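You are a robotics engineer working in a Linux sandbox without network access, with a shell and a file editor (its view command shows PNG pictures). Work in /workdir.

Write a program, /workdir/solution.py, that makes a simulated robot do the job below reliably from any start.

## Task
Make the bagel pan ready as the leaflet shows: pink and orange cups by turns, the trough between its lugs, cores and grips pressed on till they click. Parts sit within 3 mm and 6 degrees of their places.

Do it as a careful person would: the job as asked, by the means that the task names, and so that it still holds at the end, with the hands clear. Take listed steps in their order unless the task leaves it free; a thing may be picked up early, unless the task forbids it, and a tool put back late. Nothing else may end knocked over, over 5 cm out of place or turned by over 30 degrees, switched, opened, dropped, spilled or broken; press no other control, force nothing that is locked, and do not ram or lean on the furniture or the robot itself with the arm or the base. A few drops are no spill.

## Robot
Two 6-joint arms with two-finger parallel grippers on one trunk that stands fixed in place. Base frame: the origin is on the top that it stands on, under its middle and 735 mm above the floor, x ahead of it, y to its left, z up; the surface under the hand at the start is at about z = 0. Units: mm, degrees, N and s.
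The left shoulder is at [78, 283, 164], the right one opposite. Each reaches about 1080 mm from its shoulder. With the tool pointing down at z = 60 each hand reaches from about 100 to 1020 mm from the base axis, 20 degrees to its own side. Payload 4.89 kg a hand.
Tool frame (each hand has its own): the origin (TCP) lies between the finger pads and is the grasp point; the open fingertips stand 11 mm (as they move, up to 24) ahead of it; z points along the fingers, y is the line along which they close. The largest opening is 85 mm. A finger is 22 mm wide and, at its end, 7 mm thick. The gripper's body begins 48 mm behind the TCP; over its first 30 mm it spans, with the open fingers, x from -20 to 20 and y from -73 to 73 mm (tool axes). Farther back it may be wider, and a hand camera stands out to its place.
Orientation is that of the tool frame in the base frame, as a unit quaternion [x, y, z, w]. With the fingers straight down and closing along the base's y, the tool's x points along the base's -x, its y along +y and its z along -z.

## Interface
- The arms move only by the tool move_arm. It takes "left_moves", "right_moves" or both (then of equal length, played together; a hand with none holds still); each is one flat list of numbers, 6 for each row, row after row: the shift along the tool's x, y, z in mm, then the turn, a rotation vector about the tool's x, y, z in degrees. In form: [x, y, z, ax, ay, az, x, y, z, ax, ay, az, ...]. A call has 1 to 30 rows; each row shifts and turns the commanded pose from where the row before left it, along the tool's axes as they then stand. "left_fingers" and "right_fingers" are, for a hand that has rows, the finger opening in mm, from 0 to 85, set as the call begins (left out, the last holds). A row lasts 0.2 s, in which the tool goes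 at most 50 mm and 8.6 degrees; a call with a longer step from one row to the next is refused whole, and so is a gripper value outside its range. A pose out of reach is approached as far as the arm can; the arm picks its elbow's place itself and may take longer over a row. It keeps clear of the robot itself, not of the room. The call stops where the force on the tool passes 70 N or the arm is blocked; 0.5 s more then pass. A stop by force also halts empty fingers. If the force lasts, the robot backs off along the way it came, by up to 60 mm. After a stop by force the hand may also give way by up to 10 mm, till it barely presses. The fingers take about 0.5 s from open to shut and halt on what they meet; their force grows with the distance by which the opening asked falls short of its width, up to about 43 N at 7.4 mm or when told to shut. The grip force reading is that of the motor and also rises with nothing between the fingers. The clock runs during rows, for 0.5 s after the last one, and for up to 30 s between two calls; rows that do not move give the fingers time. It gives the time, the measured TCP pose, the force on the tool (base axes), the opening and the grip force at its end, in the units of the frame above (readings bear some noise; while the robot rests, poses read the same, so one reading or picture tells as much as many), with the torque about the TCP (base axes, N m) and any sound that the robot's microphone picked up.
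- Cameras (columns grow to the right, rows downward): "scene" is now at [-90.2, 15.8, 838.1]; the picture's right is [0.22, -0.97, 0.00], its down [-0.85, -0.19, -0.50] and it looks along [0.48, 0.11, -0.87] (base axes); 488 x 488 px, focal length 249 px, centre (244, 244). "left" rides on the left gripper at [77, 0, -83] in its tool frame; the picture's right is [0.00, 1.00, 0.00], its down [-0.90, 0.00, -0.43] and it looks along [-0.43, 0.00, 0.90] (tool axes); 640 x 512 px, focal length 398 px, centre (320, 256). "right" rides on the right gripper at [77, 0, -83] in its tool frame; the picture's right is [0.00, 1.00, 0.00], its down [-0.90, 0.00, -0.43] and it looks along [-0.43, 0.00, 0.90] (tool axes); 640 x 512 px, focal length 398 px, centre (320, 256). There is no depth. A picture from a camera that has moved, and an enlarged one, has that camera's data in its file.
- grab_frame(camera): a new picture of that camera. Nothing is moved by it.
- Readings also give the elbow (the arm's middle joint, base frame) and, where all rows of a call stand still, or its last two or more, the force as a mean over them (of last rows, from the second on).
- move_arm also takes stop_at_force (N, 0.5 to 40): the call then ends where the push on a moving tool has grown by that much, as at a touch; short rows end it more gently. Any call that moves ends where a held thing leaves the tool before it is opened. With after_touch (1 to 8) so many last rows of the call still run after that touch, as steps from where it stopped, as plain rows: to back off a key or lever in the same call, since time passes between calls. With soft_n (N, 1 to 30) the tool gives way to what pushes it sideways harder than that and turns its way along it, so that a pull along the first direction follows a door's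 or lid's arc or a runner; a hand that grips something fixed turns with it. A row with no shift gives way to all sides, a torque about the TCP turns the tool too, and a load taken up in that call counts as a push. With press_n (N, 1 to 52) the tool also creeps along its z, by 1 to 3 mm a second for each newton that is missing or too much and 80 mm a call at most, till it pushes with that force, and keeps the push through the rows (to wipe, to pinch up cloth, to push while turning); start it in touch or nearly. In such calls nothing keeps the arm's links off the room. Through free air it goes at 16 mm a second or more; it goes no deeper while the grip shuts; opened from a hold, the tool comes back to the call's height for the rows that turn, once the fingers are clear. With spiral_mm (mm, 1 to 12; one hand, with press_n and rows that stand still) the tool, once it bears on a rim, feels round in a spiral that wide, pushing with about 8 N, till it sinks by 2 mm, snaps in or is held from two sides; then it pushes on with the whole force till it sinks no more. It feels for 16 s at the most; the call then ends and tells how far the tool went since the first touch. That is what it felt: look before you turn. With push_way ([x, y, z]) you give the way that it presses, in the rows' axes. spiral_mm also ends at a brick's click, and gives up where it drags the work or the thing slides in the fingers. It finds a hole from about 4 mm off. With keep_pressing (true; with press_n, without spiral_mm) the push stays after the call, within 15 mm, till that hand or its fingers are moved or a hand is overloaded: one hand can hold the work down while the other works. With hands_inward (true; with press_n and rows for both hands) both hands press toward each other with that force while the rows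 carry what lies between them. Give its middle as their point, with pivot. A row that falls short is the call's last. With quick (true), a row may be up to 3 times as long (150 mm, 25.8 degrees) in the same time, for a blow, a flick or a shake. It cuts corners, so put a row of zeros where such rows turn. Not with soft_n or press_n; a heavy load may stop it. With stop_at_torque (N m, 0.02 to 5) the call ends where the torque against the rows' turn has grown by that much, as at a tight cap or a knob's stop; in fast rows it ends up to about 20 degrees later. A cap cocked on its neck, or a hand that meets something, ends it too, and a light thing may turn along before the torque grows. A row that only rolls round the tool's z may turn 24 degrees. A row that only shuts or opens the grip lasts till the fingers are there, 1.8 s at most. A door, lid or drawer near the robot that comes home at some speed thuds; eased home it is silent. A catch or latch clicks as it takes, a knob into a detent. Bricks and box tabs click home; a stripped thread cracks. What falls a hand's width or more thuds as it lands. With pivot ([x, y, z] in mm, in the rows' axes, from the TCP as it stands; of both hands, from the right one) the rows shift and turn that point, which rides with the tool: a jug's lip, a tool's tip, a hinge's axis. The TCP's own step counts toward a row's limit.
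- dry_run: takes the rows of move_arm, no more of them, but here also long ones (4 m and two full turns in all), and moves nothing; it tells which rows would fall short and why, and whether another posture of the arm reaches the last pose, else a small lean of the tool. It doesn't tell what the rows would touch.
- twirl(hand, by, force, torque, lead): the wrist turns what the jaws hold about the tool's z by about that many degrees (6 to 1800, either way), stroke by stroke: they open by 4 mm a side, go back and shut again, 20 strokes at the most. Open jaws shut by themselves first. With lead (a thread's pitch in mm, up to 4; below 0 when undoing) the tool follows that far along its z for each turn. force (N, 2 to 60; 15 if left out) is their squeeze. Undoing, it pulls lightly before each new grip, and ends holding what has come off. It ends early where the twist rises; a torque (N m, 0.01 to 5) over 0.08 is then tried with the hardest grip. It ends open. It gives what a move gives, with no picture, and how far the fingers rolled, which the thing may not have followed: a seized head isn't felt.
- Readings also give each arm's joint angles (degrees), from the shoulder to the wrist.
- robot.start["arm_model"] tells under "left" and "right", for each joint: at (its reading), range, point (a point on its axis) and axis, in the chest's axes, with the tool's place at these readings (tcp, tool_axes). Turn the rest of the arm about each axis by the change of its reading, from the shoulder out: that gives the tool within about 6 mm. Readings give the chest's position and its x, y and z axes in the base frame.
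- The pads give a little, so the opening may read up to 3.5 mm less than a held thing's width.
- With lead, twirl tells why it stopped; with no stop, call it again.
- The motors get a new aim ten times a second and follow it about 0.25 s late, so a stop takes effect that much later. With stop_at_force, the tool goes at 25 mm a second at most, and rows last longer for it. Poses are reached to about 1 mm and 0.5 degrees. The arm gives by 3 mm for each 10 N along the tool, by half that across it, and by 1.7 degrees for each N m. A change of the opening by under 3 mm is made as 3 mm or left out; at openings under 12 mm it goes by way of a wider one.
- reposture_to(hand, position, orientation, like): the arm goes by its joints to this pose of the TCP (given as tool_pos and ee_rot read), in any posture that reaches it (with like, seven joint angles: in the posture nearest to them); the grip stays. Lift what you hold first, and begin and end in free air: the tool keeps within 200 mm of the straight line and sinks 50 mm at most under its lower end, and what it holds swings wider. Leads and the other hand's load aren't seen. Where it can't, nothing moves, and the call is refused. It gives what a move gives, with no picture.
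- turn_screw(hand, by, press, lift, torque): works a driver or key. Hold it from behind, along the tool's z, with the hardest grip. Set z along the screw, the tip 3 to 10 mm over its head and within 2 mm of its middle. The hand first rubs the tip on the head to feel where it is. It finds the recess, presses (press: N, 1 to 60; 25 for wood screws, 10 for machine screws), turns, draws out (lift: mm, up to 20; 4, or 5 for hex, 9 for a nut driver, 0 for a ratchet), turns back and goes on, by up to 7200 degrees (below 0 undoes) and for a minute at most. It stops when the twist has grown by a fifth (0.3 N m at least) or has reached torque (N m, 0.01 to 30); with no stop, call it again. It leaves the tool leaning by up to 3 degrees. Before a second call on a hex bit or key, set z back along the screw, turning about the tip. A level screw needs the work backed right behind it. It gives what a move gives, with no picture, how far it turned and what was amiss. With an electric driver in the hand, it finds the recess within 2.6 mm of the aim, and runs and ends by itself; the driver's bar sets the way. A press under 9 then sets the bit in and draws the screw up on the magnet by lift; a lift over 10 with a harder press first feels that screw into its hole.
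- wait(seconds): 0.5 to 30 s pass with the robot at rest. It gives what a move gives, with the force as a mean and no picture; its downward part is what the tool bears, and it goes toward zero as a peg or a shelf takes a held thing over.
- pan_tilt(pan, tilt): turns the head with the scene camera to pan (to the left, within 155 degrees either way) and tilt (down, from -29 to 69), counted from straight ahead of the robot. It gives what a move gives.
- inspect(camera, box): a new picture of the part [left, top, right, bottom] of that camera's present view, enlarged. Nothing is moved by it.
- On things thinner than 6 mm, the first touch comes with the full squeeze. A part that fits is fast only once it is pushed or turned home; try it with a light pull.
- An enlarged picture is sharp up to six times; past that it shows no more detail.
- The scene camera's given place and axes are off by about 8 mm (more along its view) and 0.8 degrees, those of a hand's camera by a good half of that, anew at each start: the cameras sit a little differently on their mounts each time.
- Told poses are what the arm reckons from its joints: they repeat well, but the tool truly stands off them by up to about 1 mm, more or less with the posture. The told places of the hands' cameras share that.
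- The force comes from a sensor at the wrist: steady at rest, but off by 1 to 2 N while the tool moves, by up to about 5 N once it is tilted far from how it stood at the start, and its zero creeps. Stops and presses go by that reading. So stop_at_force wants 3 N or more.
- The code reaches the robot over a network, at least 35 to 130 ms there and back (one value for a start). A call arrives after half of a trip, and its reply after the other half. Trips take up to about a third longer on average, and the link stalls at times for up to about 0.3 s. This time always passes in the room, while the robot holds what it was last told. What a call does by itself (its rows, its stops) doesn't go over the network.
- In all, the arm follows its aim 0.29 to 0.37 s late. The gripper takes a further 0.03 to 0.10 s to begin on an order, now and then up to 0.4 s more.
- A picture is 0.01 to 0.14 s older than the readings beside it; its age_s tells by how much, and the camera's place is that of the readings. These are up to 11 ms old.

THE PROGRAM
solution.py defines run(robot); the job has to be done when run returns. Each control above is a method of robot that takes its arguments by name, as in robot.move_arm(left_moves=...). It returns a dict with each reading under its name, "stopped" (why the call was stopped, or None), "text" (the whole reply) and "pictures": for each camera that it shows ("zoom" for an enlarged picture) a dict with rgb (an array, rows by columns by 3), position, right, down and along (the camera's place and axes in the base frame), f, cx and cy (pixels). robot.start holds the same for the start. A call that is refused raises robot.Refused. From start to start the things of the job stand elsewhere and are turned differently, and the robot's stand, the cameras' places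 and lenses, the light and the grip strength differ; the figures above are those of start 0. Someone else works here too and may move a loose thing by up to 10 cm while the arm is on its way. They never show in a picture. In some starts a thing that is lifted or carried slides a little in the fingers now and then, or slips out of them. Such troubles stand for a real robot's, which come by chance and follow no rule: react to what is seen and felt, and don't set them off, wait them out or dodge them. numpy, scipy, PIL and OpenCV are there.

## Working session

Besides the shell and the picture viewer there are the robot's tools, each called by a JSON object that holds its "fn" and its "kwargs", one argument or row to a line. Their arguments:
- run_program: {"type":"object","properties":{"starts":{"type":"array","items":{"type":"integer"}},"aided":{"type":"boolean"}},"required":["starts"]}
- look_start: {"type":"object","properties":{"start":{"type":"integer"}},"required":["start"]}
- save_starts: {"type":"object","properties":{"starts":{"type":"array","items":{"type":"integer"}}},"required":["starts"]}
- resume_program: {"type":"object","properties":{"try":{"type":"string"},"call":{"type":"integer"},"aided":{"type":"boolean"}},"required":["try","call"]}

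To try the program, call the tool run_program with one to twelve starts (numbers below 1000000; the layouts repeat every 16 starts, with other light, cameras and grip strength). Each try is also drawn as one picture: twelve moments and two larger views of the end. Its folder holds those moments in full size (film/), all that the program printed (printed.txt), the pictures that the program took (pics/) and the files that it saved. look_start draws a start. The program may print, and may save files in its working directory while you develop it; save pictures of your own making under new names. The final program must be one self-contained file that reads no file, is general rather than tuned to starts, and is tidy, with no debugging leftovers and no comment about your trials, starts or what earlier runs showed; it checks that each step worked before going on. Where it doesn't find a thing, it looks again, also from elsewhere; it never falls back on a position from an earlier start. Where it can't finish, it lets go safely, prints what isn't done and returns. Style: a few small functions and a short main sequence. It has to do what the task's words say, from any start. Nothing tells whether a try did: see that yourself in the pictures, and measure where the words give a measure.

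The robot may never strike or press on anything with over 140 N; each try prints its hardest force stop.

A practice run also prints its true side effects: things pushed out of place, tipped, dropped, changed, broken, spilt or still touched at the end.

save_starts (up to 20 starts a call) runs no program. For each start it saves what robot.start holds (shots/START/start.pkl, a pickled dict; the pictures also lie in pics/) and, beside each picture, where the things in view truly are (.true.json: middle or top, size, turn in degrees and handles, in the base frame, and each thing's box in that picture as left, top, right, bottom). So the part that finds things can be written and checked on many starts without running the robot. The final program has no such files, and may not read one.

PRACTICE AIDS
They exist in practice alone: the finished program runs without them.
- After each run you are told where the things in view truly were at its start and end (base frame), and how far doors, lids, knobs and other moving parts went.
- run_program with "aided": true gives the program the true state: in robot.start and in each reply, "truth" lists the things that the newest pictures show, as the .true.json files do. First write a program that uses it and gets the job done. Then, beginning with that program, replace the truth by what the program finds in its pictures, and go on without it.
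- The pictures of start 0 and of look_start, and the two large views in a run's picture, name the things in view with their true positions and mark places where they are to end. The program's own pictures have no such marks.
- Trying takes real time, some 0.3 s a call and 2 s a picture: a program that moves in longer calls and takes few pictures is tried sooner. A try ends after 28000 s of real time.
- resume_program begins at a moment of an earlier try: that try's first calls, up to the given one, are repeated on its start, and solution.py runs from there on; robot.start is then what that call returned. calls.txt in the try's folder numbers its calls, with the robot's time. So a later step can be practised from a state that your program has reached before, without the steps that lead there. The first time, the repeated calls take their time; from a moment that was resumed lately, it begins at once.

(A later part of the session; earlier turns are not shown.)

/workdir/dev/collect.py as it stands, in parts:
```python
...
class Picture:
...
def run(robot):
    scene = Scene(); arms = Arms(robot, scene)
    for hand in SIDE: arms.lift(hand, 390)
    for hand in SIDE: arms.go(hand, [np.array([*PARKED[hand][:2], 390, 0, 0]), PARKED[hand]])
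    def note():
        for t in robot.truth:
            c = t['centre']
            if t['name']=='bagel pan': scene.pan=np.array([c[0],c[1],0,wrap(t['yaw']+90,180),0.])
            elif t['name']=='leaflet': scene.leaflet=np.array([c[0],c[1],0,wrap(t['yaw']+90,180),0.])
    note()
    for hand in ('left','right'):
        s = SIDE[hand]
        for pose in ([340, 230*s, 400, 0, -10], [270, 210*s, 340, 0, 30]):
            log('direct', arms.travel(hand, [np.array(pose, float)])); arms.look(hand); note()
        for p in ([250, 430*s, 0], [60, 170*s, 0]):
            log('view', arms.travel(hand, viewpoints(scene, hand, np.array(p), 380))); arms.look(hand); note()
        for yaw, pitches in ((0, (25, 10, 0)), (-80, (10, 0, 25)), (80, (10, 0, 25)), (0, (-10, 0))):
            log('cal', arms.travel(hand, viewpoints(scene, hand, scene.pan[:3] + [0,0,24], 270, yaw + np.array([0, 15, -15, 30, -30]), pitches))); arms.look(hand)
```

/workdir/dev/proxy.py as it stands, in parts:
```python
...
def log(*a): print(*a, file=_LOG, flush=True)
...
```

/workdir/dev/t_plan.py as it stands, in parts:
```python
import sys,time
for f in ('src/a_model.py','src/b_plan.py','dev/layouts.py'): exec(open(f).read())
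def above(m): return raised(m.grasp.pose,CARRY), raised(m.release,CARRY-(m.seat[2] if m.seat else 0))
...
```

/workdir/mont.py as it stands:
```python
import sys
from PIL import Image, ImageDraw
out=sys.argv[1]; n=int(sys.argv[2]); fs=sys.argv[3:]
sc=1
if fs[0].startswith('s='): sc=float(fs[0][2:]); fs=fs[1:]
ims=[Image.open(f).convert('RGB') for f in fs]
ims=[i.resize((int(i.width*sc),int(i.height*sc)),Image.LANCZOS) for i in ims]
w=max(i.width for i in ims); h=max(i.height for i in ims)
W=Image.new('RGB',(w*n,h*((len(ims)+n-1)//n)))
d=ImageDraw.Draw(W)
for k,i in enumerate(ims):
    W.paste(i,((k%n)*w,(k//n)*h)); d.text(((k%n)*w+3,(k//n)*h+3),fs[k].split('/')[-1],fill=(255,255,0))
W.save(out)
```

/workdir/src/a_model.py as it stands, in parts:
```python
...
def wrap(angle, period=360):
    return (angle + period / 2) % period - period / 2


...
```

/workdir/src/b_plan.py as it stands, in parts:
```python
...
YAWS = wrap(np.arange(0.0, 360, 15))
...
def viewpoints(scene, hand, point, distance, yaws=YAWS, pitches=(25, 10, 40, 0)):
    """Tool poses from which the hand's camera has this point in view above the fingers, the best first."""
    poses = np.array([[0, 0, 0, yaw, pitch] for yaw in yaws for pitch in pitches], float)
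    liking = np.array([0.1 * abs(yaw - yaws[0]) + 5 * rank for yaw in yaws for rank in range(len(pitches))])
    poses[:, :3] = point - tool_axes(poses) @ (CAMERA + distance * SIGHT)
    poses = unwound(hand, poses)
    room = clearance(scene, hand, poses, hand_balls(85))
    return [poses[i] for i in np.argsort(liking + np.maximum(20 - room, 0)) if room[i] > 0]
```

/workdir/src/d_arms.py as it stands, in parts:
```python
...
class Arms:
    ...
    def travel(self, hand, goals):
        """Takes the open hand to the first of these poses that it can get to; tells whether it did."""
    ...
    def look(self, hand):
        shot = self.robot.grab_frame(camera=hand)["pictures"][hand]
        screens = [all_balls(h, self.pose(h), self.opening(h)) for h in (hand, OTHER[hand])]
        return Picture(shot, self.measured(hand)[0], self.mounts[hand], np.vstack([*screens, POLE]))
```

{"fn": "run_program", "kwargs": {
  "starts": [3,2],
  "aided": true
}}

```text
start 3: the program ran to its end; ended at 65 s after 54 calls; force stops 0; side effects: none; picture: runs/011_start3/film.png
truly, at the start (base frame, mm): bagel pan middle [238.0, 3.0, 20.0], turned -88.0 degrees; pink ring cup middle [57.0, 247.0, 12.0], turned -102.0 degrees; orange ring cup middle [175.0, 230.0, 12.0], turned 22.0 degrees; pink ring cup middle [250.0, 325.0, 12.0], turned -99.0 degrees; orange ring cup middle [153.0, 329.0, 12.0], turned -85.0 degrees; pink ring cup middle [318.0, 221.0, 12.0], turned -100.0 degrees; orange ring cup middle [376.0, 344.0, 12.0], turned -101.0 degrees; steam trough middle [264.0, -281.0, 12.0], turned -97.0 degrees; centre core middle [-4.0, -84.0, 10.0], turned 80.0 degrees; centre core middle [41.0, -167.0, 10.0], turned 170.0 degrees; centre core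 middle [100.0, -231.0, 17.0], turned -129.0 degrees; centre core middle [148.0, -262.0, 17.0], turned -102.0 degrees; handle grip middle [268.0, -181.0, 13.0], turned -106.0 degrees; handle grip middle [442.0, -213.0, 13.0], turned -58.0 degrees; leaflet middle [469.0, 42.0, 133.0], turned -90.0 degrees
truly, at the end (base frame, mm): bagel pan middle [238.0, 3.0, 20.0], turned -88.0 degrees; pink ring cup middle [57.0, 247.0, 12.0], turned -102.0 degrees; orange ring cup middle [175.0, 230.0, 12.0], turned 22.0 degrees; pink ring cup middle [250.0, 325.0, 12.0], turned -99.0 degrees; pink ring cup middle [318.0, 221.0, 12.0], turned -100.0 degrees; orange ring cup middle [376.0, 344.0, 12.0], turned -101.0 degrees; steam trough middle [264.0, -281.0, 12.0], turned -97.0 degrees; centre core middle [-4.0, -84.0, 10.0], turned 80.0 degrees; centre core middle [41.0, -167.0, 10.0], turned 170.0 degrees; centre core middle [0.0, -317.0, 10.0], turned -144.0 degrees; centre core middle [100.0, -231.0, 17.0], turned -129.0 degrees; centre core middle [148.0, -262.0, 17.0], turned -102.0 degrees; centre core middle [86.0, -287.0, 10.0], turned 33.0 degrees; handle grip middle [268.0, -181.0, 13.0], turned -106.0 degrees; handle grip middle [442.0, -213.0, 13.0], turned -58.0 degrees; leaflet middle [469.0, 42.0, 133.0], turned -90.0 degrees

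start 2: the program ran to its end; ended at 64 s after 54 calls; force stops 0; side effects: none; picture: runs/011_start2/film.png
truly, at the start (base frame, mm): bagel pan middle [235.0, 30.0, 20.0], turned 12.0 degrees; pink ring cup middle [180.0, 229.0, 12.0], turned -83.0 degrees; orange ring cup middle [328.0, 239.0, 12.0], turned -94.0 degrees; pink ring cup middle [358.0, 345.0, 12.0], turned -87.0 degrees; orange ring cup middle [241.0, 367.0, 12.0], turned -101.0 degrees; pink ring cup middle [437.0, 224.0, 12.0], turned -85.0 degrees; orange ring cup middle [525.0, 277.0, 12.0], turned -104.0 degrees; steam trough middle [379.0, -269.0, 12.0], turned -90.0 degrees; handle grip middle [440.0, -208.0, 9.0], turned 161.0 degrees; handle grip middle [536.0, -299.0, 13.0], turned -91.0 degrees; leaflet middle [588.0, 0.0, 133.0], turned -90.0 degrees
truly, at the end (base frame, mm): bagel pan middle [235.0, 30.0, 20.0], turned 12.0 degrees; pink ring cup middle [180.0, 229.0, 12.0], turned -83.0 degrees; orange ring cup middle [328.0, 239.0, 12.0], turned -94.0 degrees; pink ring cup middle [358.0, 345.0, 12.0], turned -87.0 degrees; orange ring cup middle [241.0, 367.0, 12.0], turned -101.0 degrees; pink ring cup middle [437.0, 224.0, 12.0], turned -85.0 degrees; orange ring cup middle [525.0, 277.0, 12.0], turned -104.0 degrees; steam trough middle [379.0, -269.0, 12.0], turned -90.0 degrees; centre core middle [112.0, -306.0, 10.0], turned 31.0 degrees; centre core middle [243.0, -200.0, 17.0], turned -112.0 degrees; centre core middle [287.0, -152.0, 17.0], turned -106.0 degrees; handle grip middle [440.0, -208.0, 9.0], turned 161.0 degrees; handle grip middle [536.0, -299.0, 13.0], turned -91.0 degrees; leaflet middle [588.0, 0.0, 133.0], turned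 -90.0 degrees
```

```bash
cd /workdir; cat runs/*_start3/log.txt | cut -c1-200 | head -70; ls runs
```

```text
1 t1.9 left n6 {} [491.3, 270.1, 389.9] F [0.1, 0.1, 0.1] w 85.1 0.1
2 t3.7 right n5 {} [508.9, -235.1, 390.6] F [0.1, -0.1, -0.3] w 85.1 0.1
3 t6.0 left n8 {} [370.2, 370.2, 299.6] F [0.1, 0.2, 0.6] w 85.1 0.0
4 t8.6 right n9 {} [369.6, -369.8, 299.6] F [0.0, -0.2, 0.2] w 85.1 0.0
6 t10.6 left n6 {'left_fingers': 85.0} [340.4, 230.0, 400.2] F [-0.4, 1.3, 0.3] w 85.1 0.0
direct True
7 look left [340.12 230.   400.06   0.07 -10.03]
9 t13.1 left n7 {'left_fingers': 85.0} [270.0, 210.4, 340.4] F [0.3, -0.5, 1.7] w 85.1 0.0
direct True
10 look left [270.   210.12 340.12  -0.02  30.01]
12 t15.7 left n7 {'left_fingers': 85.0} [330.6, 430.0, 269.2] F [0.5, -0.2, 0.5] w 85.1 0.1
view True
13 look left [330.54 430.   269.2    0.07  25.05]
15 t18.9 left n10 {'left_fingers': 85.0} [140.0, 171.2, 269.5] F [1.2, 0.4, 1.3] w 85.1 0.0
view True
16 look left [140.36 170.36 269.29   0.    25.02]
18 t21.7 left n8 {'left_fingers': 85.0} [304.3, 1.9, 184.1] F [0.5, 0.5, 0.9] w 85.1 0.0
cal True
19 look left [304.97   2.67 184.08  -0.03  25.05]
21 t25.3 left n12 {'left_fingers': 85.0} [241.5, -20.2, 196.1] F [0.3, 0.2, -0.2] w 85.1 0.1
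cal True
22 look left [241.91 -20.18 196.05 -80.08  10.04]
24 t31.0 left n23 {'left_fingers': 85.0} [241.7, 26.1, 196.5] F [-0.1, 0.3, 0.7] w 85.1 0.0
cal True
25 look left [241.97  26.15 196.17  80.04  10.13]
27 t34.8 left n13 {'left_fingers': 85.0} [201.3, 2.8, 194.2] F [0.6, -0.6, -0.4] w 85.1 0.0
cal True
28 look left [201.28   2.94 193.85  -0.03 -10.06]
30 t38.4 left n12 {'left_fingers': 85.0} [369.5, 370.2, 299.8] F [0.2, -0.3, 0.5] w 85.1 0.0
32 t40.4 right n6 {'right_fingers': 85.0} [339.7, -229.9, 400.0] F [-0.2, -0.4, -0.3] w 85.1 0.1
direct True
33 look right [ 339.91 -229.97  400.     -0.04  -10.06]
35 t43.0 right n7 {'right_fingers': 85.0} [270.2, -210.1, 340.4] F [0.3, 0.7, 0.4] w 85.1 0.1
direct True
36 look right [ 270.06 -210.03  340.12   -0.04   30.04]
38 t45.7 right n7 {'right_fingers': 85.0} [331.0, -429.8, 269.1] F [0.2, 0.3, 0.4] w 85.1 0.0
view True
39 look right [ 330.66 -429.94  269.17    0.03   24.99]
41 t48.9 right n10 {'right_fingers': 85.0} [140.8, -170.1, 268.8] F [0.4, -0.2, 0.2] w 85.1 0.1
view True
42 look right [ 140.6  -170.03  269.08    0.04   24.95]
44 t51.6 right n8 {'right_fingers': 85.0} [306.0, 3.0, 183.9] F [0.2, 0.2, 0.1] w 85.1 0.0
cal True
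45 look right [305.48   3.   184.02   0.03  24.99]
47 t55.2 right n12 {'right_fingers': 85.0} [243.0, -20.2, 196.4] F [0.4, 0.0, -0.2] w 85.1 0.0
cal True
48 look right [242.36 -20.18 196.14 -80.07  10.05]
50 t60.9 right n23 {'right_fingers': 85.0} [242.8, 26.0, 195.8] F [-0.1, -0.3, -0.8] w 85.1 0.1
cal True
51 look right [242.3   26.12 195.96  79.94  10.01]
53 t64.5 right n12 {'right_fingers': 85.0} [202.2, 3.5, 193.9] F [0.2, 0.0, -0.5] w 85.1 0.1
cal True
54 look right [201.55   3.15 193.76  -0.07 -10.  ]
real 51 cpu 4
002_start0
003_start0
004_start0
005_start1
006_start1
007_start1
008_start0
009_start0
010_start0
011_start2
011_start3
```

```bash
cd /workdir; python mont.py /tmp/m.png 4 s=0.7 runs/011_start3/p0*.png
```

```text
(no output)
```

View /tmp/m.png

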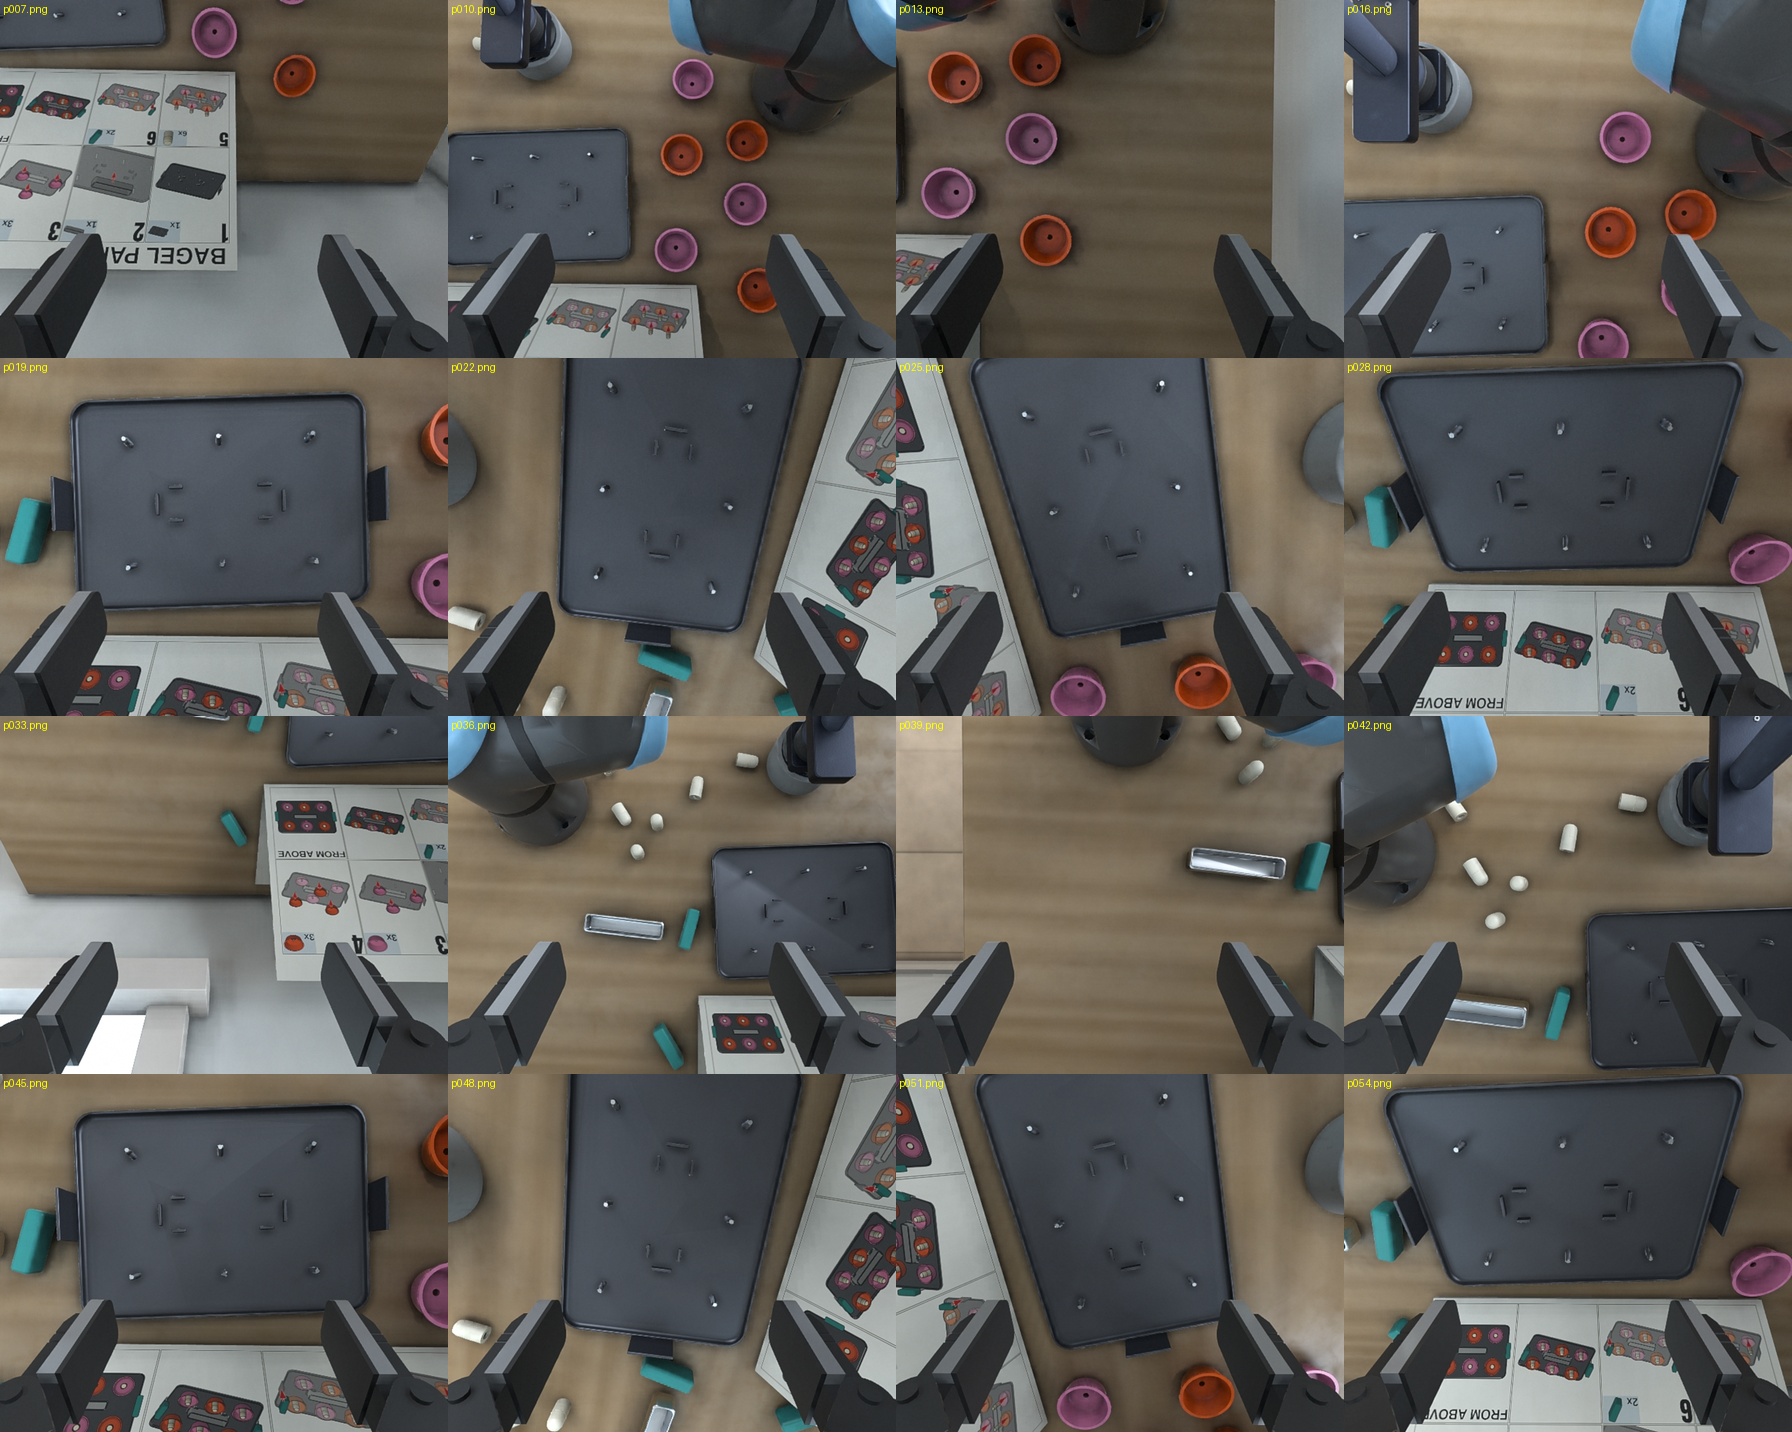

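```bash
cd /workdir; python - <<'E'
s=open('dev/collect.py').read()
s=s.replace("""        for p in ([250, 430*s, 0], [60, 170*s, 0]):
            log('view', arms.travel(hand, viewpoints(scene, hand, np.array(p), 380))); arms.look(hand); note()
""","""        for p, yaw in (([430, 400*s, 0], 0), ([40, 230*s, 0], -90*s)):
            log('view', arms.travel(hand, viewpoints(scene, hand, np.array(p), 340, yaw + YAWS))); arms.look(hand); note()
""")
open('dev/collect.py','w').write(s)
s=open('src/b_plan.py').read()
s=s.replace("0.1 * abs(yaw - yaws[0])","0.1 * abs(wrap(yaw - yaws[0]))")
open('src/b_plan.py','w').write(s)
E
cat src/a_model.py src/b_plan.py src/d_arms.py dev/collect.py dev/proxy.py > solution.py
```

```text
(no output)
```

{"fn": "run_program", "kwargs": {
  "starts": [16,17,19,20,21,22,23,24,25,26,27,28],
  "aided": true
}}

```text
start 16: the program ran to its end; ended at 68 s after 54 calls; force stops 0; side effects: none; picture: runs/012_start16/film.png
truly, at the start (base frame, mm): bagel pan middle [328.0, 120.0, 20.0], turned -89.0 degrees; pink ring cup middle [205.0, 333.0, 12.0], turned -88.0 degrees; orange ring cup middle [292.0, 346.0, 12.0], turned 108.0 degrees; pink ring cup middle [383.0, 471.0, 12.0], turned -90.0 degrees; orange ring cup middle [302.0, 466.0, 12.0], turned 92.0 degrees; pink ring cup middle [424.0, 325.0, 12.0], turned -93.0 degrees; orange ring cup middle [558.0, 445.0, 12.0], turned -92.0 degrees; steam trough middle [406.0, -175.0, 12.0], turned -80.0 degrees; centre core middle [212.0, -107.0, 10.0], turned 176.0 degrees; centre core middle [183.0, -250.0, 17.0], turned -112.0 degrees; centre core middle [469.0, 1.0, 17.0], turned -114.0 degrees; handle grip middle [565.0, -137.0, 13.0], turned -69.0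 degrees; handle grip middle [575.0, -196.0, 13.0], turned -99.0 degrees; leaflet middle [622.0, 121.0, 133.0], turned -95.0 degrees
truly, at the end (base frame, mm): bagel pan middle [328.0, 120.0, 20.0], turned -89.0 degrees; orange ring cup middle [292.0, 346.0, 12.0], turned 108.0 degrees; pink ring cup middle [383.0, 471.0, 12.0], turned -90.0 degrees; orange ring cup middle [302.0, 466.0, 12.0], turned 92.0 degrees; pink ring cup middle [424.0, 325.0, 12.0], turned -93.0 degrees; orange ring cup middle [558.0, 445.0, 12.0], turned -92.0 degrees; steam trough middle [406.0, -175.0, 12.0], turned -80.0 degrees; centre core middle [304.0, -105.0, 17.0], turned -119.0 degrees; centre core middle [212.0, -107.0, 10.0], turned 176.0 degrees; centre core middle [183.0, -250.0, 17.0], turned -112.0 degrees; centre core middle [469.0, 1.0, 17.0], turned -114.0 degrees; centre core middle [345.0, -126.0, 17.0], turned -87.0 degrees; handle grip middle [565.0, -137.0, 13.0], turned -69.0 degrees; handle grip middle [575.0, -196.0, 13.0], turned -99.0 degrees; leaflet middle [622.0, 121.0, 133.0], turned -95.0 degrees

start 17: the program ran to its end; ended at 66 s after 54 calls; force stops 0; side effects: none; picture: runs/012_start17/film.png
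truly, at the start (base frame, mm): bagel pan middle [327.0, -31.0, 20.0], turned -85.0 degrees; pink ring cup middle [221.0, 185.0, 12.0], turned -72.0 degrees; orange ring cup middle [351.0, 175.0, 12.0], turned -87.0 degrees; pink ring cup middle [410.0, 286.0, 12.0], turned 9.0 degrees; orange ring cup middle [223.0, 305.0, 12.0], turned -104.0 degrees; pink ring cup middle [443.0, 179.0, 12.0], turned -79.0 degrees; orange ring cup middle [550.0, 300.0, 12.0], turned -171.0 degrees; steam trough middle [426.0, -295.0, 12.0], turned -82.0 degrees; centre core middle [174.0, -134.0, 17.0], turned -111.0 degrees; centre core middle [215.0, -313.0, 10.0], turned -34.0 degrees; centre core middle [275.0, -325.0, 17.0], turned -91.0 degrees; centre core middle [272.0, -243.0, 17.0], turned -110.0 degrees; centre core middle [265.0, -380.0, 10.0], turned -5.0 degrees; centre core middle [324.0, -316.0, 17.0], turned -103.0 degrees; handle grip middle [500.0, -290.0, 13.0], turned -84.0 degrees; handle grip middle [534.0, -353.0, 9.0], turned 58.0 degrees
truly, at the end (base frame, mm): bagel pan middle [327.0, -31.0, 20.0], turned -85.0 degrees; pink ring cup middle [221.0, 185.0, 12.0], turned -72.0 degrees; orange ring cup middle [351.0, 175.0, 12.0], turned -87.0 degrees; pink ring cup middle [410.0, 286.0, 12.0], turned 9.0 degrees; orange ring cup middle [223.0, 305.0, 12.0], turned -104.0 degrees; pink ring cup middle [443.0, 179.0, 12.0], turned -79.0 degrees; orange ring cup middle [550.0, 300.0, 12.0], turned -171.0 degrees; steam trough middle [426.0, -295.0, 12.0], turned -82.0 degrees; centre core middle [174.0, -134.0, 17.0], turned -111.0 degrees; centre core middle [215.0, -313.0, 10.0], turned -34.0 degrees; centre core middle [275.0, -325.0, 17.0], turned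 -91.0 degrees; centre core middle [272.0, -243.0, 17.0], turned -110.0 degrees; centre core middle [265.0, -380.0, 10.0], turned -5.0 degrees; centre core middle [324.0, -316.0, 17.0], turned -103.0 degrees; handle grip middle [500.0, -290.0, 13.0], turned -84.0 degrees; handle grip middle [534.0, -353.0, 9.0], turned 58.0 degrees

start 19: the program ran to its end; ended at 67 s after 54 calls; force stops 0; side effects: none; picture: runs/012_start19/film.png
truly, at the start (base frame, mm): bagel pan middle [238.0, 3.0, 20.0], turned -88.0 degrees; pink ring cup middle [57.0, 247.0, 12.0], turned -102.0 degrees; orange ring cup middle [175.0, 230.0, 12.0], turned 22.0 degrees; pink ring cup middle [250.0, 325.0, 12.0], turned -99.0 degrees; orange ring cup middle [153.0, 329.0, 12.0], turned -85.0 degrees; pink ring cup middle [318.0, 221.0, 12.0], turned -100.0 degrees; orange ring cup middle [376.0, 344.0, 12.0], turned -101.0 degrees; steam trough middle [264.0, -281.0, 12.0], turned -97.0 degrees; centre core middle [-4.0, -84.0, 10.0], turned 80.0 degrees; centre core middle [41.0, -167.0, 10.0], turned 170.0 degrees; centre core middle [100.0, -231.0, 17.0], turned -129.0 degrees; centre core middle [148.0, -262.0, 17.0], turned -102.0 degrees; handle grip middle [268.0, -181.0, 13.0], turned -106.0 degrees; handle grip middle [442.0, -213.0, 13.0], turned -58.0 degrees; leaflet middle [469.0, 42.0, 133.0], turned -90.0 degrees
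truly, at the end (base frame, mm): bagel pan middle [238.0, 3.0, 20.0], turned -88.0 degrees; pink ring cup middle [57.0, 247.0, 12.0], turned -102.0 degrees; orange ring cup middle [175.0, 230.0, 12.0], turned 22.0 degrees; pink ring cup middle [250.0, 325.0, 12.0], turned -99.0 degrees; pink ring cup middle [318.0, 221.0, 12.0], turned -100.0 degrees; orange ring cup middle [376.0, 344.0, 12.0], turned -101.0 degrees; steam trough middle [264.0, -281.0, 12.0], turned -97.0 degrees; centre core middle [-4.0, -84.0, 10.0], turned 80.0 degrees; centre core middle [41.0, -167.0, 10.0], turned 170.0 degrees; centre core middle [0.0, -317.0, 10.0], turned -144.0 degrees; centre core middle [100.0, -231.0, 17.0], turned -129.0 degrees; centre core middle [148.0, -262.0, 17.0], turned -102.0 degrees; centre core middle [86.0, -287.0, 10.0], turned 33.0 degrees; handle grip middle [268.0, -181.0, 13.0], turned -106.0 degrees; handle grip middle [442.0, -213.0, 13.0], turned -58.0 degrees; leaflet middle [469.0, 42.0, 133.0], turned -90.0 degrees

start 20: the program ran to its end; ended at 66 s after 54 calls; force stops 0; side effects: none; picture: runs/012_start20/film.png
truly, at the start (base frame, mm): bagel pan middle [322.0, 64.0, 20.0], turned -80.0 degrees; pink ring cup middle [249.0, 292.0, 12.0], turned -89.0 degrees; orange ring cup middle [341.0, 288.0, 12.0], turned -83.0 degrees; pink ring cup middle [398.0, 390.0, 12.0], turned -90.0 degrees; orange ring cup middle [240.0, 388.0, 12.0], turned -102.0 degrees; pink ring cup middle [458.0, 286.0, 12.0], turned -99.0 degrees; orange ring cup middle [567.0, 386.0, 12.0], turned -94.0 degrees; steam trough middle [416.0, -225.0, 12.0], turned -96.0 degrees; centre core middle [361.0, -128.0, 10.0], turned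 8.0 degrees; centre core middle [285.0, -153.0, 17.0], turned -59.0 degrees; centre core middle [211.0, -211.0, 17.0], turned -104.0 degrees; centre core middle [341.0, -166.0, 17.0], turned -93.0 degrees; centre core middle [284.0, -212.0, 17.0], turned -116.0 degrees; handle grip middle [589.0, -175.0, 13.0], turned -115.0 degrees; handle grip middle [488.0, -280.0, 13.0], turned -63.0 degrees; leaflet middle [610.0, 79.0, 133.0], turned -89.0 degrees
truly, at the end (base frame, mm): bagel pan middle [322.0, 64.0, 20.0], turned -80.0 degrees; pink ring cup middle [249.0, 292.0, 12.0], turned -89.0 degrees; orange ring cup middle [341.0, 288.0, 12.0], turned -83.0 degrees; pink ring cup middle [398.0, 390.0, 12.0], turned -90.0 degrees; orange ring cup middle [240.0, 388.0, 12.0], turned -102.0 degrees; pink ring cup middle [458.0, 286.0, 12.0], turned -99.0 degrees; orange ring cup middle [567.0, 386.0, 12.0], turned -94.0 degrees; steam trough middle [416.0, -225.0, 12.0], turned -96.0 degrees; centre core middle [361.0, -128.0, 10.0], turned 8.0 degrees; centre core middle [285.0, -153.0, 17.0], turned -59.0 degrees; centre core middle [211.0, -211.0, 17.0], turned -104.0 degrees; centre core middle [341.0, -166.0, 17.0], turned -93.0 degrees; centre core middle [284.0, -212.0, 17.0], turned -116.0 degrees; centre core middle [476.0, -178.0, 17.0], turned -91.0 degrees; handle grip middle [488.0, -280.0, 13.0], turned -63.0 degrees; leaflet middle [610.0, 79.0, 133.0], turned -89.0 degrees

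start 21: the program ran to its end; ended at 66 s after 54 calls; force stops 0; side effects: none; picture: runs/012_start21/film.png
truly, at the start (base frame, mm): bagel pan middle [277.0, -45.0, 20.0], turned -86.0 degrees; pink ring cup middle [198.0, 171.0, 12.0], turned -63.0 degrees; orange ring cup middle [334.0, 187.0, 12.0], turned -101.0 degrees; pink ring cup middle [354.0, 304.0, 12.0], turned -72.0 degrees; orange ring cup middle [257.0, 305.0, 12.0], turned -115.0 degrees; pink ring cup middle [425.0, 184.0, 12.0], turned 73.0 degrees; orange ring cup middle [453.0, 291.0, 12.0], turned -71.0 degrees; steam trough middle [367.0, -366.0, 12.0], turned -72.0 degrees; centre core middle [352.0, -253.0, 10.0], turned 76.0 degrees; handle grip middle [479.0, -296.0, 13.0], turned -96.0 degrees; handle grip middle [479.0, -363.0, 13.0], turned -116.0 degrees; leaflet middle [592.0, -27.0, 133.0], turned -89.0 degrees
truly, at the end (base frame, mm): bagel pan middle [277.0, -45.0, 20.0], turned -86.0 degrees; pink ring cup middle [198.0, 171.0, 12.0], turned -63.0 degrees; orange ring cup middle [334.0, 187.0, 12.0], turned -101.0 degrees; pink ring cup middle [354.0, 304.0, 12.0], turned -72.0 degrees; orange ring cup middle [257.0, 305.0, 12.0], turned -115.0 degrees; pink ring cup middle [425.0, 184.0, 12.0], turned 73.0 degrees; orange ring cup middle [453.0, 291.0, 12.0], turned -71.0 degrees; steam trough middle [367.0, -366.0, 12.0], turned -72.0 degrees; centre core middle [264.0, -279.0, 17.0], turned -77.0 degrees; centre core middle [189.0, -301.0, 17.0], turned -92.0 degrees; centre core middle [154.0, -371.0, 17.0], turned -74.0 degrees; centre core middle [352.0, -253.0, 10.0], turned 76.0 degrees; centre core middle [225.0, -429.0, 17.0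], turned -78.0 degrees; handle grip middle [479.0, -296.0, 13.0], turned -96.0 degrees; handle grip middle [479.0, -363.0, 13.0], turned -116.0 degrees; leaflet middle [592.0, -27.0, 133.0], turned -89.0 degrees

start 22: the program ran to its end; ended at 68 s after 54 calls; force stops 0; side effects: none; picture: runs/012_start22/film.png
truly, at the start (base frame, mm): bagel pan middle [364.0, 105.0, 20.0], turned -80.0 degrees; orange ring cup middle [313.0, 338.0, 12.0], turned -90.0 degrees; pink ring cup middle [393.0, 427.0, 12.0], turned -89.0 degrees; pink ring cup middle [480.0, 323.0, 12.0], turned -97.0 degrees; orange ring cup middle [498.0, 418.0, 12.0], turned -116.0 degrees; steam trough middle [420.0, -151.0, 12.0], turned -72.0 degrees; centre core middle [170.0, 2.0, 10.0], turned -70.0 degrees; centre core middle [223.0, -174.0, 10.0], turned 97.0 degrees; centre core middle [427.0, -255.0, 17.0], turned -129.0 degrees; handle grip middle [502.0, -169.0, 13.0], turned -94.0 degrees; handle grip middle [527.0, -253.0, 13.0], turned -88.0 degrees; leaflet middle [635.0, 144.0, 133.0], turned -90.0 degrees
truly, at the end (base frame, mm): bagel pan middle [364.0, 105.0, 20.0], turned -80.0 degrees; orange ring cup middle [313.0, 338.0, 12.0], turned -90.0 degrees; pink ring cup middle [393.0, 427.0, 12.0], turned -89.0 degrees; orange ring cup middle [196.0, 405.0, 12.0], turned 156.0 degrees; pink ring cup middle [480.0, 323.0, 12.0], turned -97.0 degrees; orange ring cup middle [498.0, 418.0, 12.0], turned -116.0 degrees; steam trough middle [420.0, -151.0, 12.0], turned -72.0 degrees; centre core middle [170.0, 2.0, 10.0], turned -70.0 degrees; centre core middle [223.0, -174.0, 10.0], turned 97.0 degrees; handle grip middle [502.0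, -169.0, 13.0], turned -94.0 degrees; handle grip middle [527.0, -253.0, 13.0], turned -88.0 degrees; leaflet middle [635.0, 144.0, 133.0], turned -90.0 degrees

start 23: the program ran to its end; ended at 66 s after 54 calls; force stops 0; side effects: none; picture: runs/012_start23/film.png
truly, at the start (base frame, mm): bagel pan middle [394.0, 45.0, 20.0], turned -87.0 degrees; pink ring cup middle [277.0, 254.0, 12.0], turned -95.0 degrees; orange ring cup middle [364.0, 274.0, 12.0], turned -90.0 degrees; pink ring cup middle [395.0, 422.0, 12.0], turned -81.0 degrees; orange ring cup middle [176.0, 315.0, 12.0], turned -70.0 degrees; pink ring cup middle [459.0, 268.0, 12.0], turned -84.0 degrees; orange ring cup middle [485.0, 405.0, 12.0], turned -99.0 degrees; steam trough middle [415.0, -207.0, 12.0], turned -83.0 degrees; centre core middle [248.0, -244.0, 17.0], turned -69.0 degrees; centre core middle [373.0, -356.0, 10.0], turned 82.0 degrees; centre core middle [265.0, -147.0, 17.0], turned -72.0 degrees; centre core middle [273.0, -199.0, 17.0], turned -66.0 degrees; centre core middle [292.0, -297.0, 10.0], turned -13.0 degrees; handle grip middle [573.0, -194.0, 9.0], turned -13.0 degrees; handle grip middle [457.0, -318.0, 13.0], turned -84.0 degrees; leaflet middle [618.0, 92.0, 133.0], turned -90.0 degrees
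truly, at the end (base frame, mm): bagel pan middle [394.0, 45.0, 20.0], turned -87.0 degrees; pink ring cup middle [277.0, 254.0, 12.0], turned -95.0 degrees; orange ring cup middle [364.0, 274.0, 12.0], turned -90.0 degrees; pink ring cup middle [395.0, 422.0, 12.0], turned -81.0 degrees; pink ring cup middle [459.0, 268.0, 12.0], turned -84.0 degrees; orange ring cup middle [485.0, 405.0, 12.0], turned -99.0 degrees; steam trough middle [415.0, -207.0, 12.0], turned -83.0 degrees; centre core middle [248.0, -244.0, 17.0], turned -69.0 degrees; centre core middle [373.0, -356.0, 10.0], turned 82.0 degrees; centre core middle [265.0, -147.0, 17.0], turned -72.0 degrees; centre core middle [273.0, -199.0, 17.0], turned -66.0 degrees; centre core middle [292.0, -297.0, 10.0], turned -13.0 degrees; handle grip middle [573.0, -194.0, 9.0], turned -13.0 degrees; handle grip middle [457.0, -318.0, 13.0], turned -84.0 degrees; leaflet middle [618.0, 92.0, 133.0], turned -90.0 degrees

start 24: the program ran to its end; ended at 67 s after 54 calls; force stops 0; side effects: none; picture: runs/012_start24/film.png
truly, at the start (base frame, mm): bagel pan middle [341.0, 11.0, 20.0], turned 90.0 degrees; pink ring cup middle [213.0, 252.0, 12.0], turned -69.0 degrees; orange ring cup middle [373.0, 233.0, 12.0], turned -106.0 degrees; pink ring cup middle [401.0, 325.0, 12.0], turned -92.0 degrees; orange ring cup middle [230.0, 351.0, 12.0], turned -95.0 degrees; pink ring cup middle [497.0, 188.0, 12.0], turned -91.0 degrees; orange ring cup middle [600.0, 314.0, 12.0], turned -56.0 degrees; steam trough middle [429.0, -300.0, 12.0], turned -82.0 degrees; centre core middle [282.0, -219.0, 10.0], turned 42.0 degrees; handle grip middle [463.0, -181.0, 13.0], turned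 -103.0 degrees; handle grip middle [523.0, -263.0, 9.0], turned 170.0 degrees; leaflet middle [644.0, 6.0, 133.0], turned -89.0 degrees
truly, at the end (base frame, mm): bagel pan middle [341.0, 11.0, 20.0], turned 90.0 degrees; pink ring cup middle [213.0, 252.0, 12.0], turned -69.0 degrees; orange ring cup middle [373.0, 233.0, 12.0], turned -106.0 degrees; pink ring cup middle [401.0, 325.0, 12.0], turned -92.0 degrees; orange ring cup middle [230.0, 351.0, 12.0], turned -95.0 degrees; pink ring cup middle [497.0, 188.0, 12.0], turned -91.0 degrees; orange ring cup middle [600.0, 314.0, 12.0], turned -56.0 degrees; steam trough middle [429.0, -300.0, 12.0], turned -82.0 degrees; centre core middle [282.0, -219.0, 10.0], turned 42.0 degrees; handle grip middle [463.0, -181.0, 13.0], turned -103.0 degrees; handle grip middle [523.0, -263.0, 9.0], turned 170.0 degrees; leaflet middle [644.0, 6.0, 133.0], turned -89.0 degrees

start 25: the program ran to its end; ended at 70 s after 54 calls; force stops 0; side effects: none; picture: runs/012_start25/film.png
truly, at the start (base frame, mm): bagel pan middle [274.0, 105.0, 20.0], turned -81.0 degrees; orange ring cup middle [315.0, 325.0, 12.0], turned -97.0 degrees; pink ring cup middle [344.0, 444.0, 12.0], turned -75.0 degrees; pink ring cup middle [407.0, 328.0, 12.0], turned -29.0 degrees; orange ring cup middle [448.0, 456.0, 12.0], turned -84.0 degrees; steam trough middle [384.0, -210.0, 12.0], turned -96.0 degrees; centre core middle [242.0, -223.0, 10.0], turned 103.0 degrees; centre core middle [297.0, -291.0, 10.0], turned 128.0 degrees; handle grip middle [447.0, -76.0, 9.0], turned -16.0 degrees; handle grip middle [556.0, -133.0, 13.0], turned -106.0 degrees; leaflet middle [595.0, 177.0, 133.0],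 turned -89.0 degrees
truly, at the end (base frame, mm): bagel pan middle [274.0, 105.0, 20.0], turned -81.0 degrees; pink ring cup middle [216.0, 322.0, 12.0], turned -96.0 degrees; orange ring cup middle [315.0, 325.0, 12.0], turned -97.0 degrees; pink ring cup middle [344.0, 444.0, 12.0], turned -75.0 degrees; orange ring cup middle [228.0, 460.0, 12.0], turned 179.0 degrees; pink ring cup middle [407.0, 328.0, 12.0], turned -29.0 degrees; orange ring cup middle [448.0, 456.0, 12.0], turned -84.0 degrees; steam trough middle [384.0, -210.0, 12.0], turned -96.0 degrees; centre core middle [242.0, -223.0, 10.0], turned 103.0 degrees; centre core middle [278.0, -95.0, 17.0], turned -75.0 degrees; centre core middle [297.0, -291.0, 10.0], turned 128.0 degrees; handle grip middle [447.0, -76.0, 9.0], turned -16.0 degrees; leaflet middle [595.0, 177.0, 133.0], turned -89.0 degrees

start 26: the program ran to its end; ended at 66 s after 54 calls; force stops 0; side effects: none; picture: runs/012_start26/film.png
truly, at the start (base frame, mm): bagel pan middle [326.0, 51.0, 20.0], turned -118.0 degrees; pink ring cup middle [240.0, 281.0, 12.0], turned -89.0 degrees; orange ring cup middle [377.0, 279.0, 12.0], turned -94.0 degrees; pink ring cup middle [393.0, 376.0, 12.0], turned -89.0 degrees; orange ring cup middle [254.0, 394.0, 12.0], turned 42.0 degrees; pink ring cup middle [471.0, 291.0, 12.0], turned -87.0 degrees; orange ring cup middle [504.0, 405.0, 12.0], turned -77.0 degrees; steam trough middle [405.0, -227.0, 12.0], turned -91.0 degrees; handle grip middle [537.0, -209.0, 13.0], turned -110.0 degrees; handle grip middle [411.0, -333.0, 13.0], turned -82.0 degrees; leaflet middle [632.0, 100.0, 133.0], turned -90.0 degrees
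truly, at the end (base frame, mm): bagel pan middle [326.0, 51.0, 20.0], turned -118.0 degrees; pink ring cup middle [240.0, 281.0, 12.0], turned -89.0 degrees; orange ring cup middle [377.0, 279.0, 12.0], turned -94.0 degrees; pink ring cup middle [393.0, 376.0, 12.0], turned -89.0 degrees; orange ring cup middle [254.0, 394.0, 12.0], turned 42.0 degrees; pink ring cup middle [471.0, 291.0, 12.0], turned -87.0 degrees; orange ring cup middle [504.0, 405.0, 12.0], turned -77.0 degrees; steam trough middle [405.0, -227.0, 12.0], turned -91.0 degrees; centre core middle [272.0, -168.0, 17.0], turned -107.0 degrees; centre core middle [347.0, -169.0, 17.0], turned -111.0 degrees; handle grip middle [537.0, -209.0, 13.0], turned -110.0 degrees; handle grip middle [411.0, -333.0, 13.0], turned -82.0 degrees; leaflet middle [632.0, 100.0, 133.0], turned -90.0 degrees

start 27: the program ran to its end; ended at 67 s after 54 calls; force stops 0; side effects: none; picture: runs/012_start27/film.png
truly, at the start (base frame, mm): bagel pan middle [200.0, -46.0, 20.0], turned -90.0 degrees; pink ring cup middle [172.0, 178.0, 12.0], turned -114.0 degrees; orange ring cup middle [259.0, 179.0, 12.0], turned -90.0 degrees; pink ring cup middle [289.0, 284.0, 12.0], turned -97.0 degrees; orange ring cup middle [190.0, 305.0, 12.0], turned -65.0 degrees; pink ring cup middle [365.0, 112.0, 12.0], turned -68.0 degrees; orange ring cup middle [381.0, 325.0, 12.0], turned -70.0 degrees; steam trough middle [298.0, -355.0, 12.0], turned -96.0 degrees; centre core middle [68.0, -202.0, 10.0], turned -94.0 degrees; centre core middle [53.0, -273.0, 17.0], turned -113.0 degrees; centre core middle [126.0, -277.0, 17.0], turned -84.0 degrees; centre core middle [144.0, -314.0,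 17.0], turned -94.0 degrees; centre core middle [182.0, -312.0, 17.0], turned -96.0 degrees; handle grip middle [415.0, -285.0, 9.0], turned 16.0 degrees; handle grip middle [357.0, -225.0, 13.0], turned -89.0 degrees; leaflet middle [542.0, -5.0, 133.0], turned -89.0 degrees
truly, at the end (base frame, mm): bagel pan middle [200.0, -46.0, 20.0], turned -90.0 degrees; pink ring cup middle [172.0, 178.0, 12.0], turned -114.0 degrees; orange ring cup middle [259.0, 179.0, 12.0], turned -90.0 degrees; pink ring cup middle [289.0, 284.0, 12.0], turned -97.0 degrees; pink ring cup middle [365.0, 112.0, 12.0], turned -68.0 degrees; orange ring cup middle [381.0, 325.0, 12.0], turned -70.0 degrees; steam trough middle [298.0, -355.0, 12.0], turned -96.0 degrees; centre core middle [68.0, -202.0, 10.0], turned -94.0 degrees; centre core middle [53.0, -273.0, 17.0], turned -113.0 degrees; centre core middle [160.0, -393.0, 10.0], turned 3.0 degrees; centre core middle [126.0, -277.0, 17.0], turned -84.0 degrees; handle grip middle [415.0, -285.0, 9.0], turned 16.0 degrees; handle grip middle [357.0, -225.0, 13.0], turned -89.0 degrees; leaflet middle [542.0, -5.0, 133.0], turned -89.0 degrees

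start 28: the program ran to its end; ended at 65 s after 54 calls; force stops 0; side effects: none; picture: runs/012_start28/film.png
truly, at the start (base frame, mm): bagel pan middle [215.0, 83.0, 20.0], turned -88.0 degrees; orange ring cup middle [218.0, 286.0, 12.0], turned -99.0 degrees; pink ring cup middle [301.0, 395.0, 12.0], turned -98.0 degrees; orange ring cup middle [191.0, 392.0, 12.0], turned -105.0 degrees; pink ring cup middle [348.0, 293.0, 12.0], turned -89.0 degrees; orange ring cup middle [396.0, 433.0, 12.0], turned 160.0 degrees; steam trough middle [315.0, -203.0, 12.0], turned -96.0 degrees; centre core middle [131.0, -167.0, 10.0], turned -53.0 degrees; centre core middle [139.0, -252.0, 10.0], turned -116.0 degrees; handle grip middle [481.0, -168.0, 13.0], turned -114.0 degrees; handle grip middle [397.0, -216.0, 13.0], turned -98.0 degrees; leaflet middle [516.0, 116.0, 133.0], turned -89.0 degrees
truly, at the end (base frame, mm): bagel pan middle [215.0, 83.0, 20.0], turned -88.0 degrees; orange ring cup middle [218.0, 286.0, 12.0], turned -99.0 degrees; pink ring cup middle [301.0, 395.0, 12.0], turned -98.0 degrees; pink ring cup middle [348.0, 293.0, 12.0], turned -89.0 degrees; orange ring cup middle [396.0, 433.0, 12.0], turned 160.0 degrees; steam trough middle [315.0, -203.0, 12.0], turned -96.0 degrees; centre core middle [131.0, -167.0, 10.0], turned -53.0 degrees; centre core middle [139.0, -252.0, 10.0], turned -116.0 degrees; centre core middle [325.0, -113.0, 17.0], turned -95.0 degrees; handle grip middle [397.0, -216.0, 13.0], turned -98.0 degrees; leaflet middle [516.0, 116.0, 133.0], turned -89.0 degrees
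```

```bash
cd /workdir; grep -h "dry\|False\|EXC\|stopped" runs/012_start*/log.txt | cut -c1-250 | head -30
```

```text
(no output)
```

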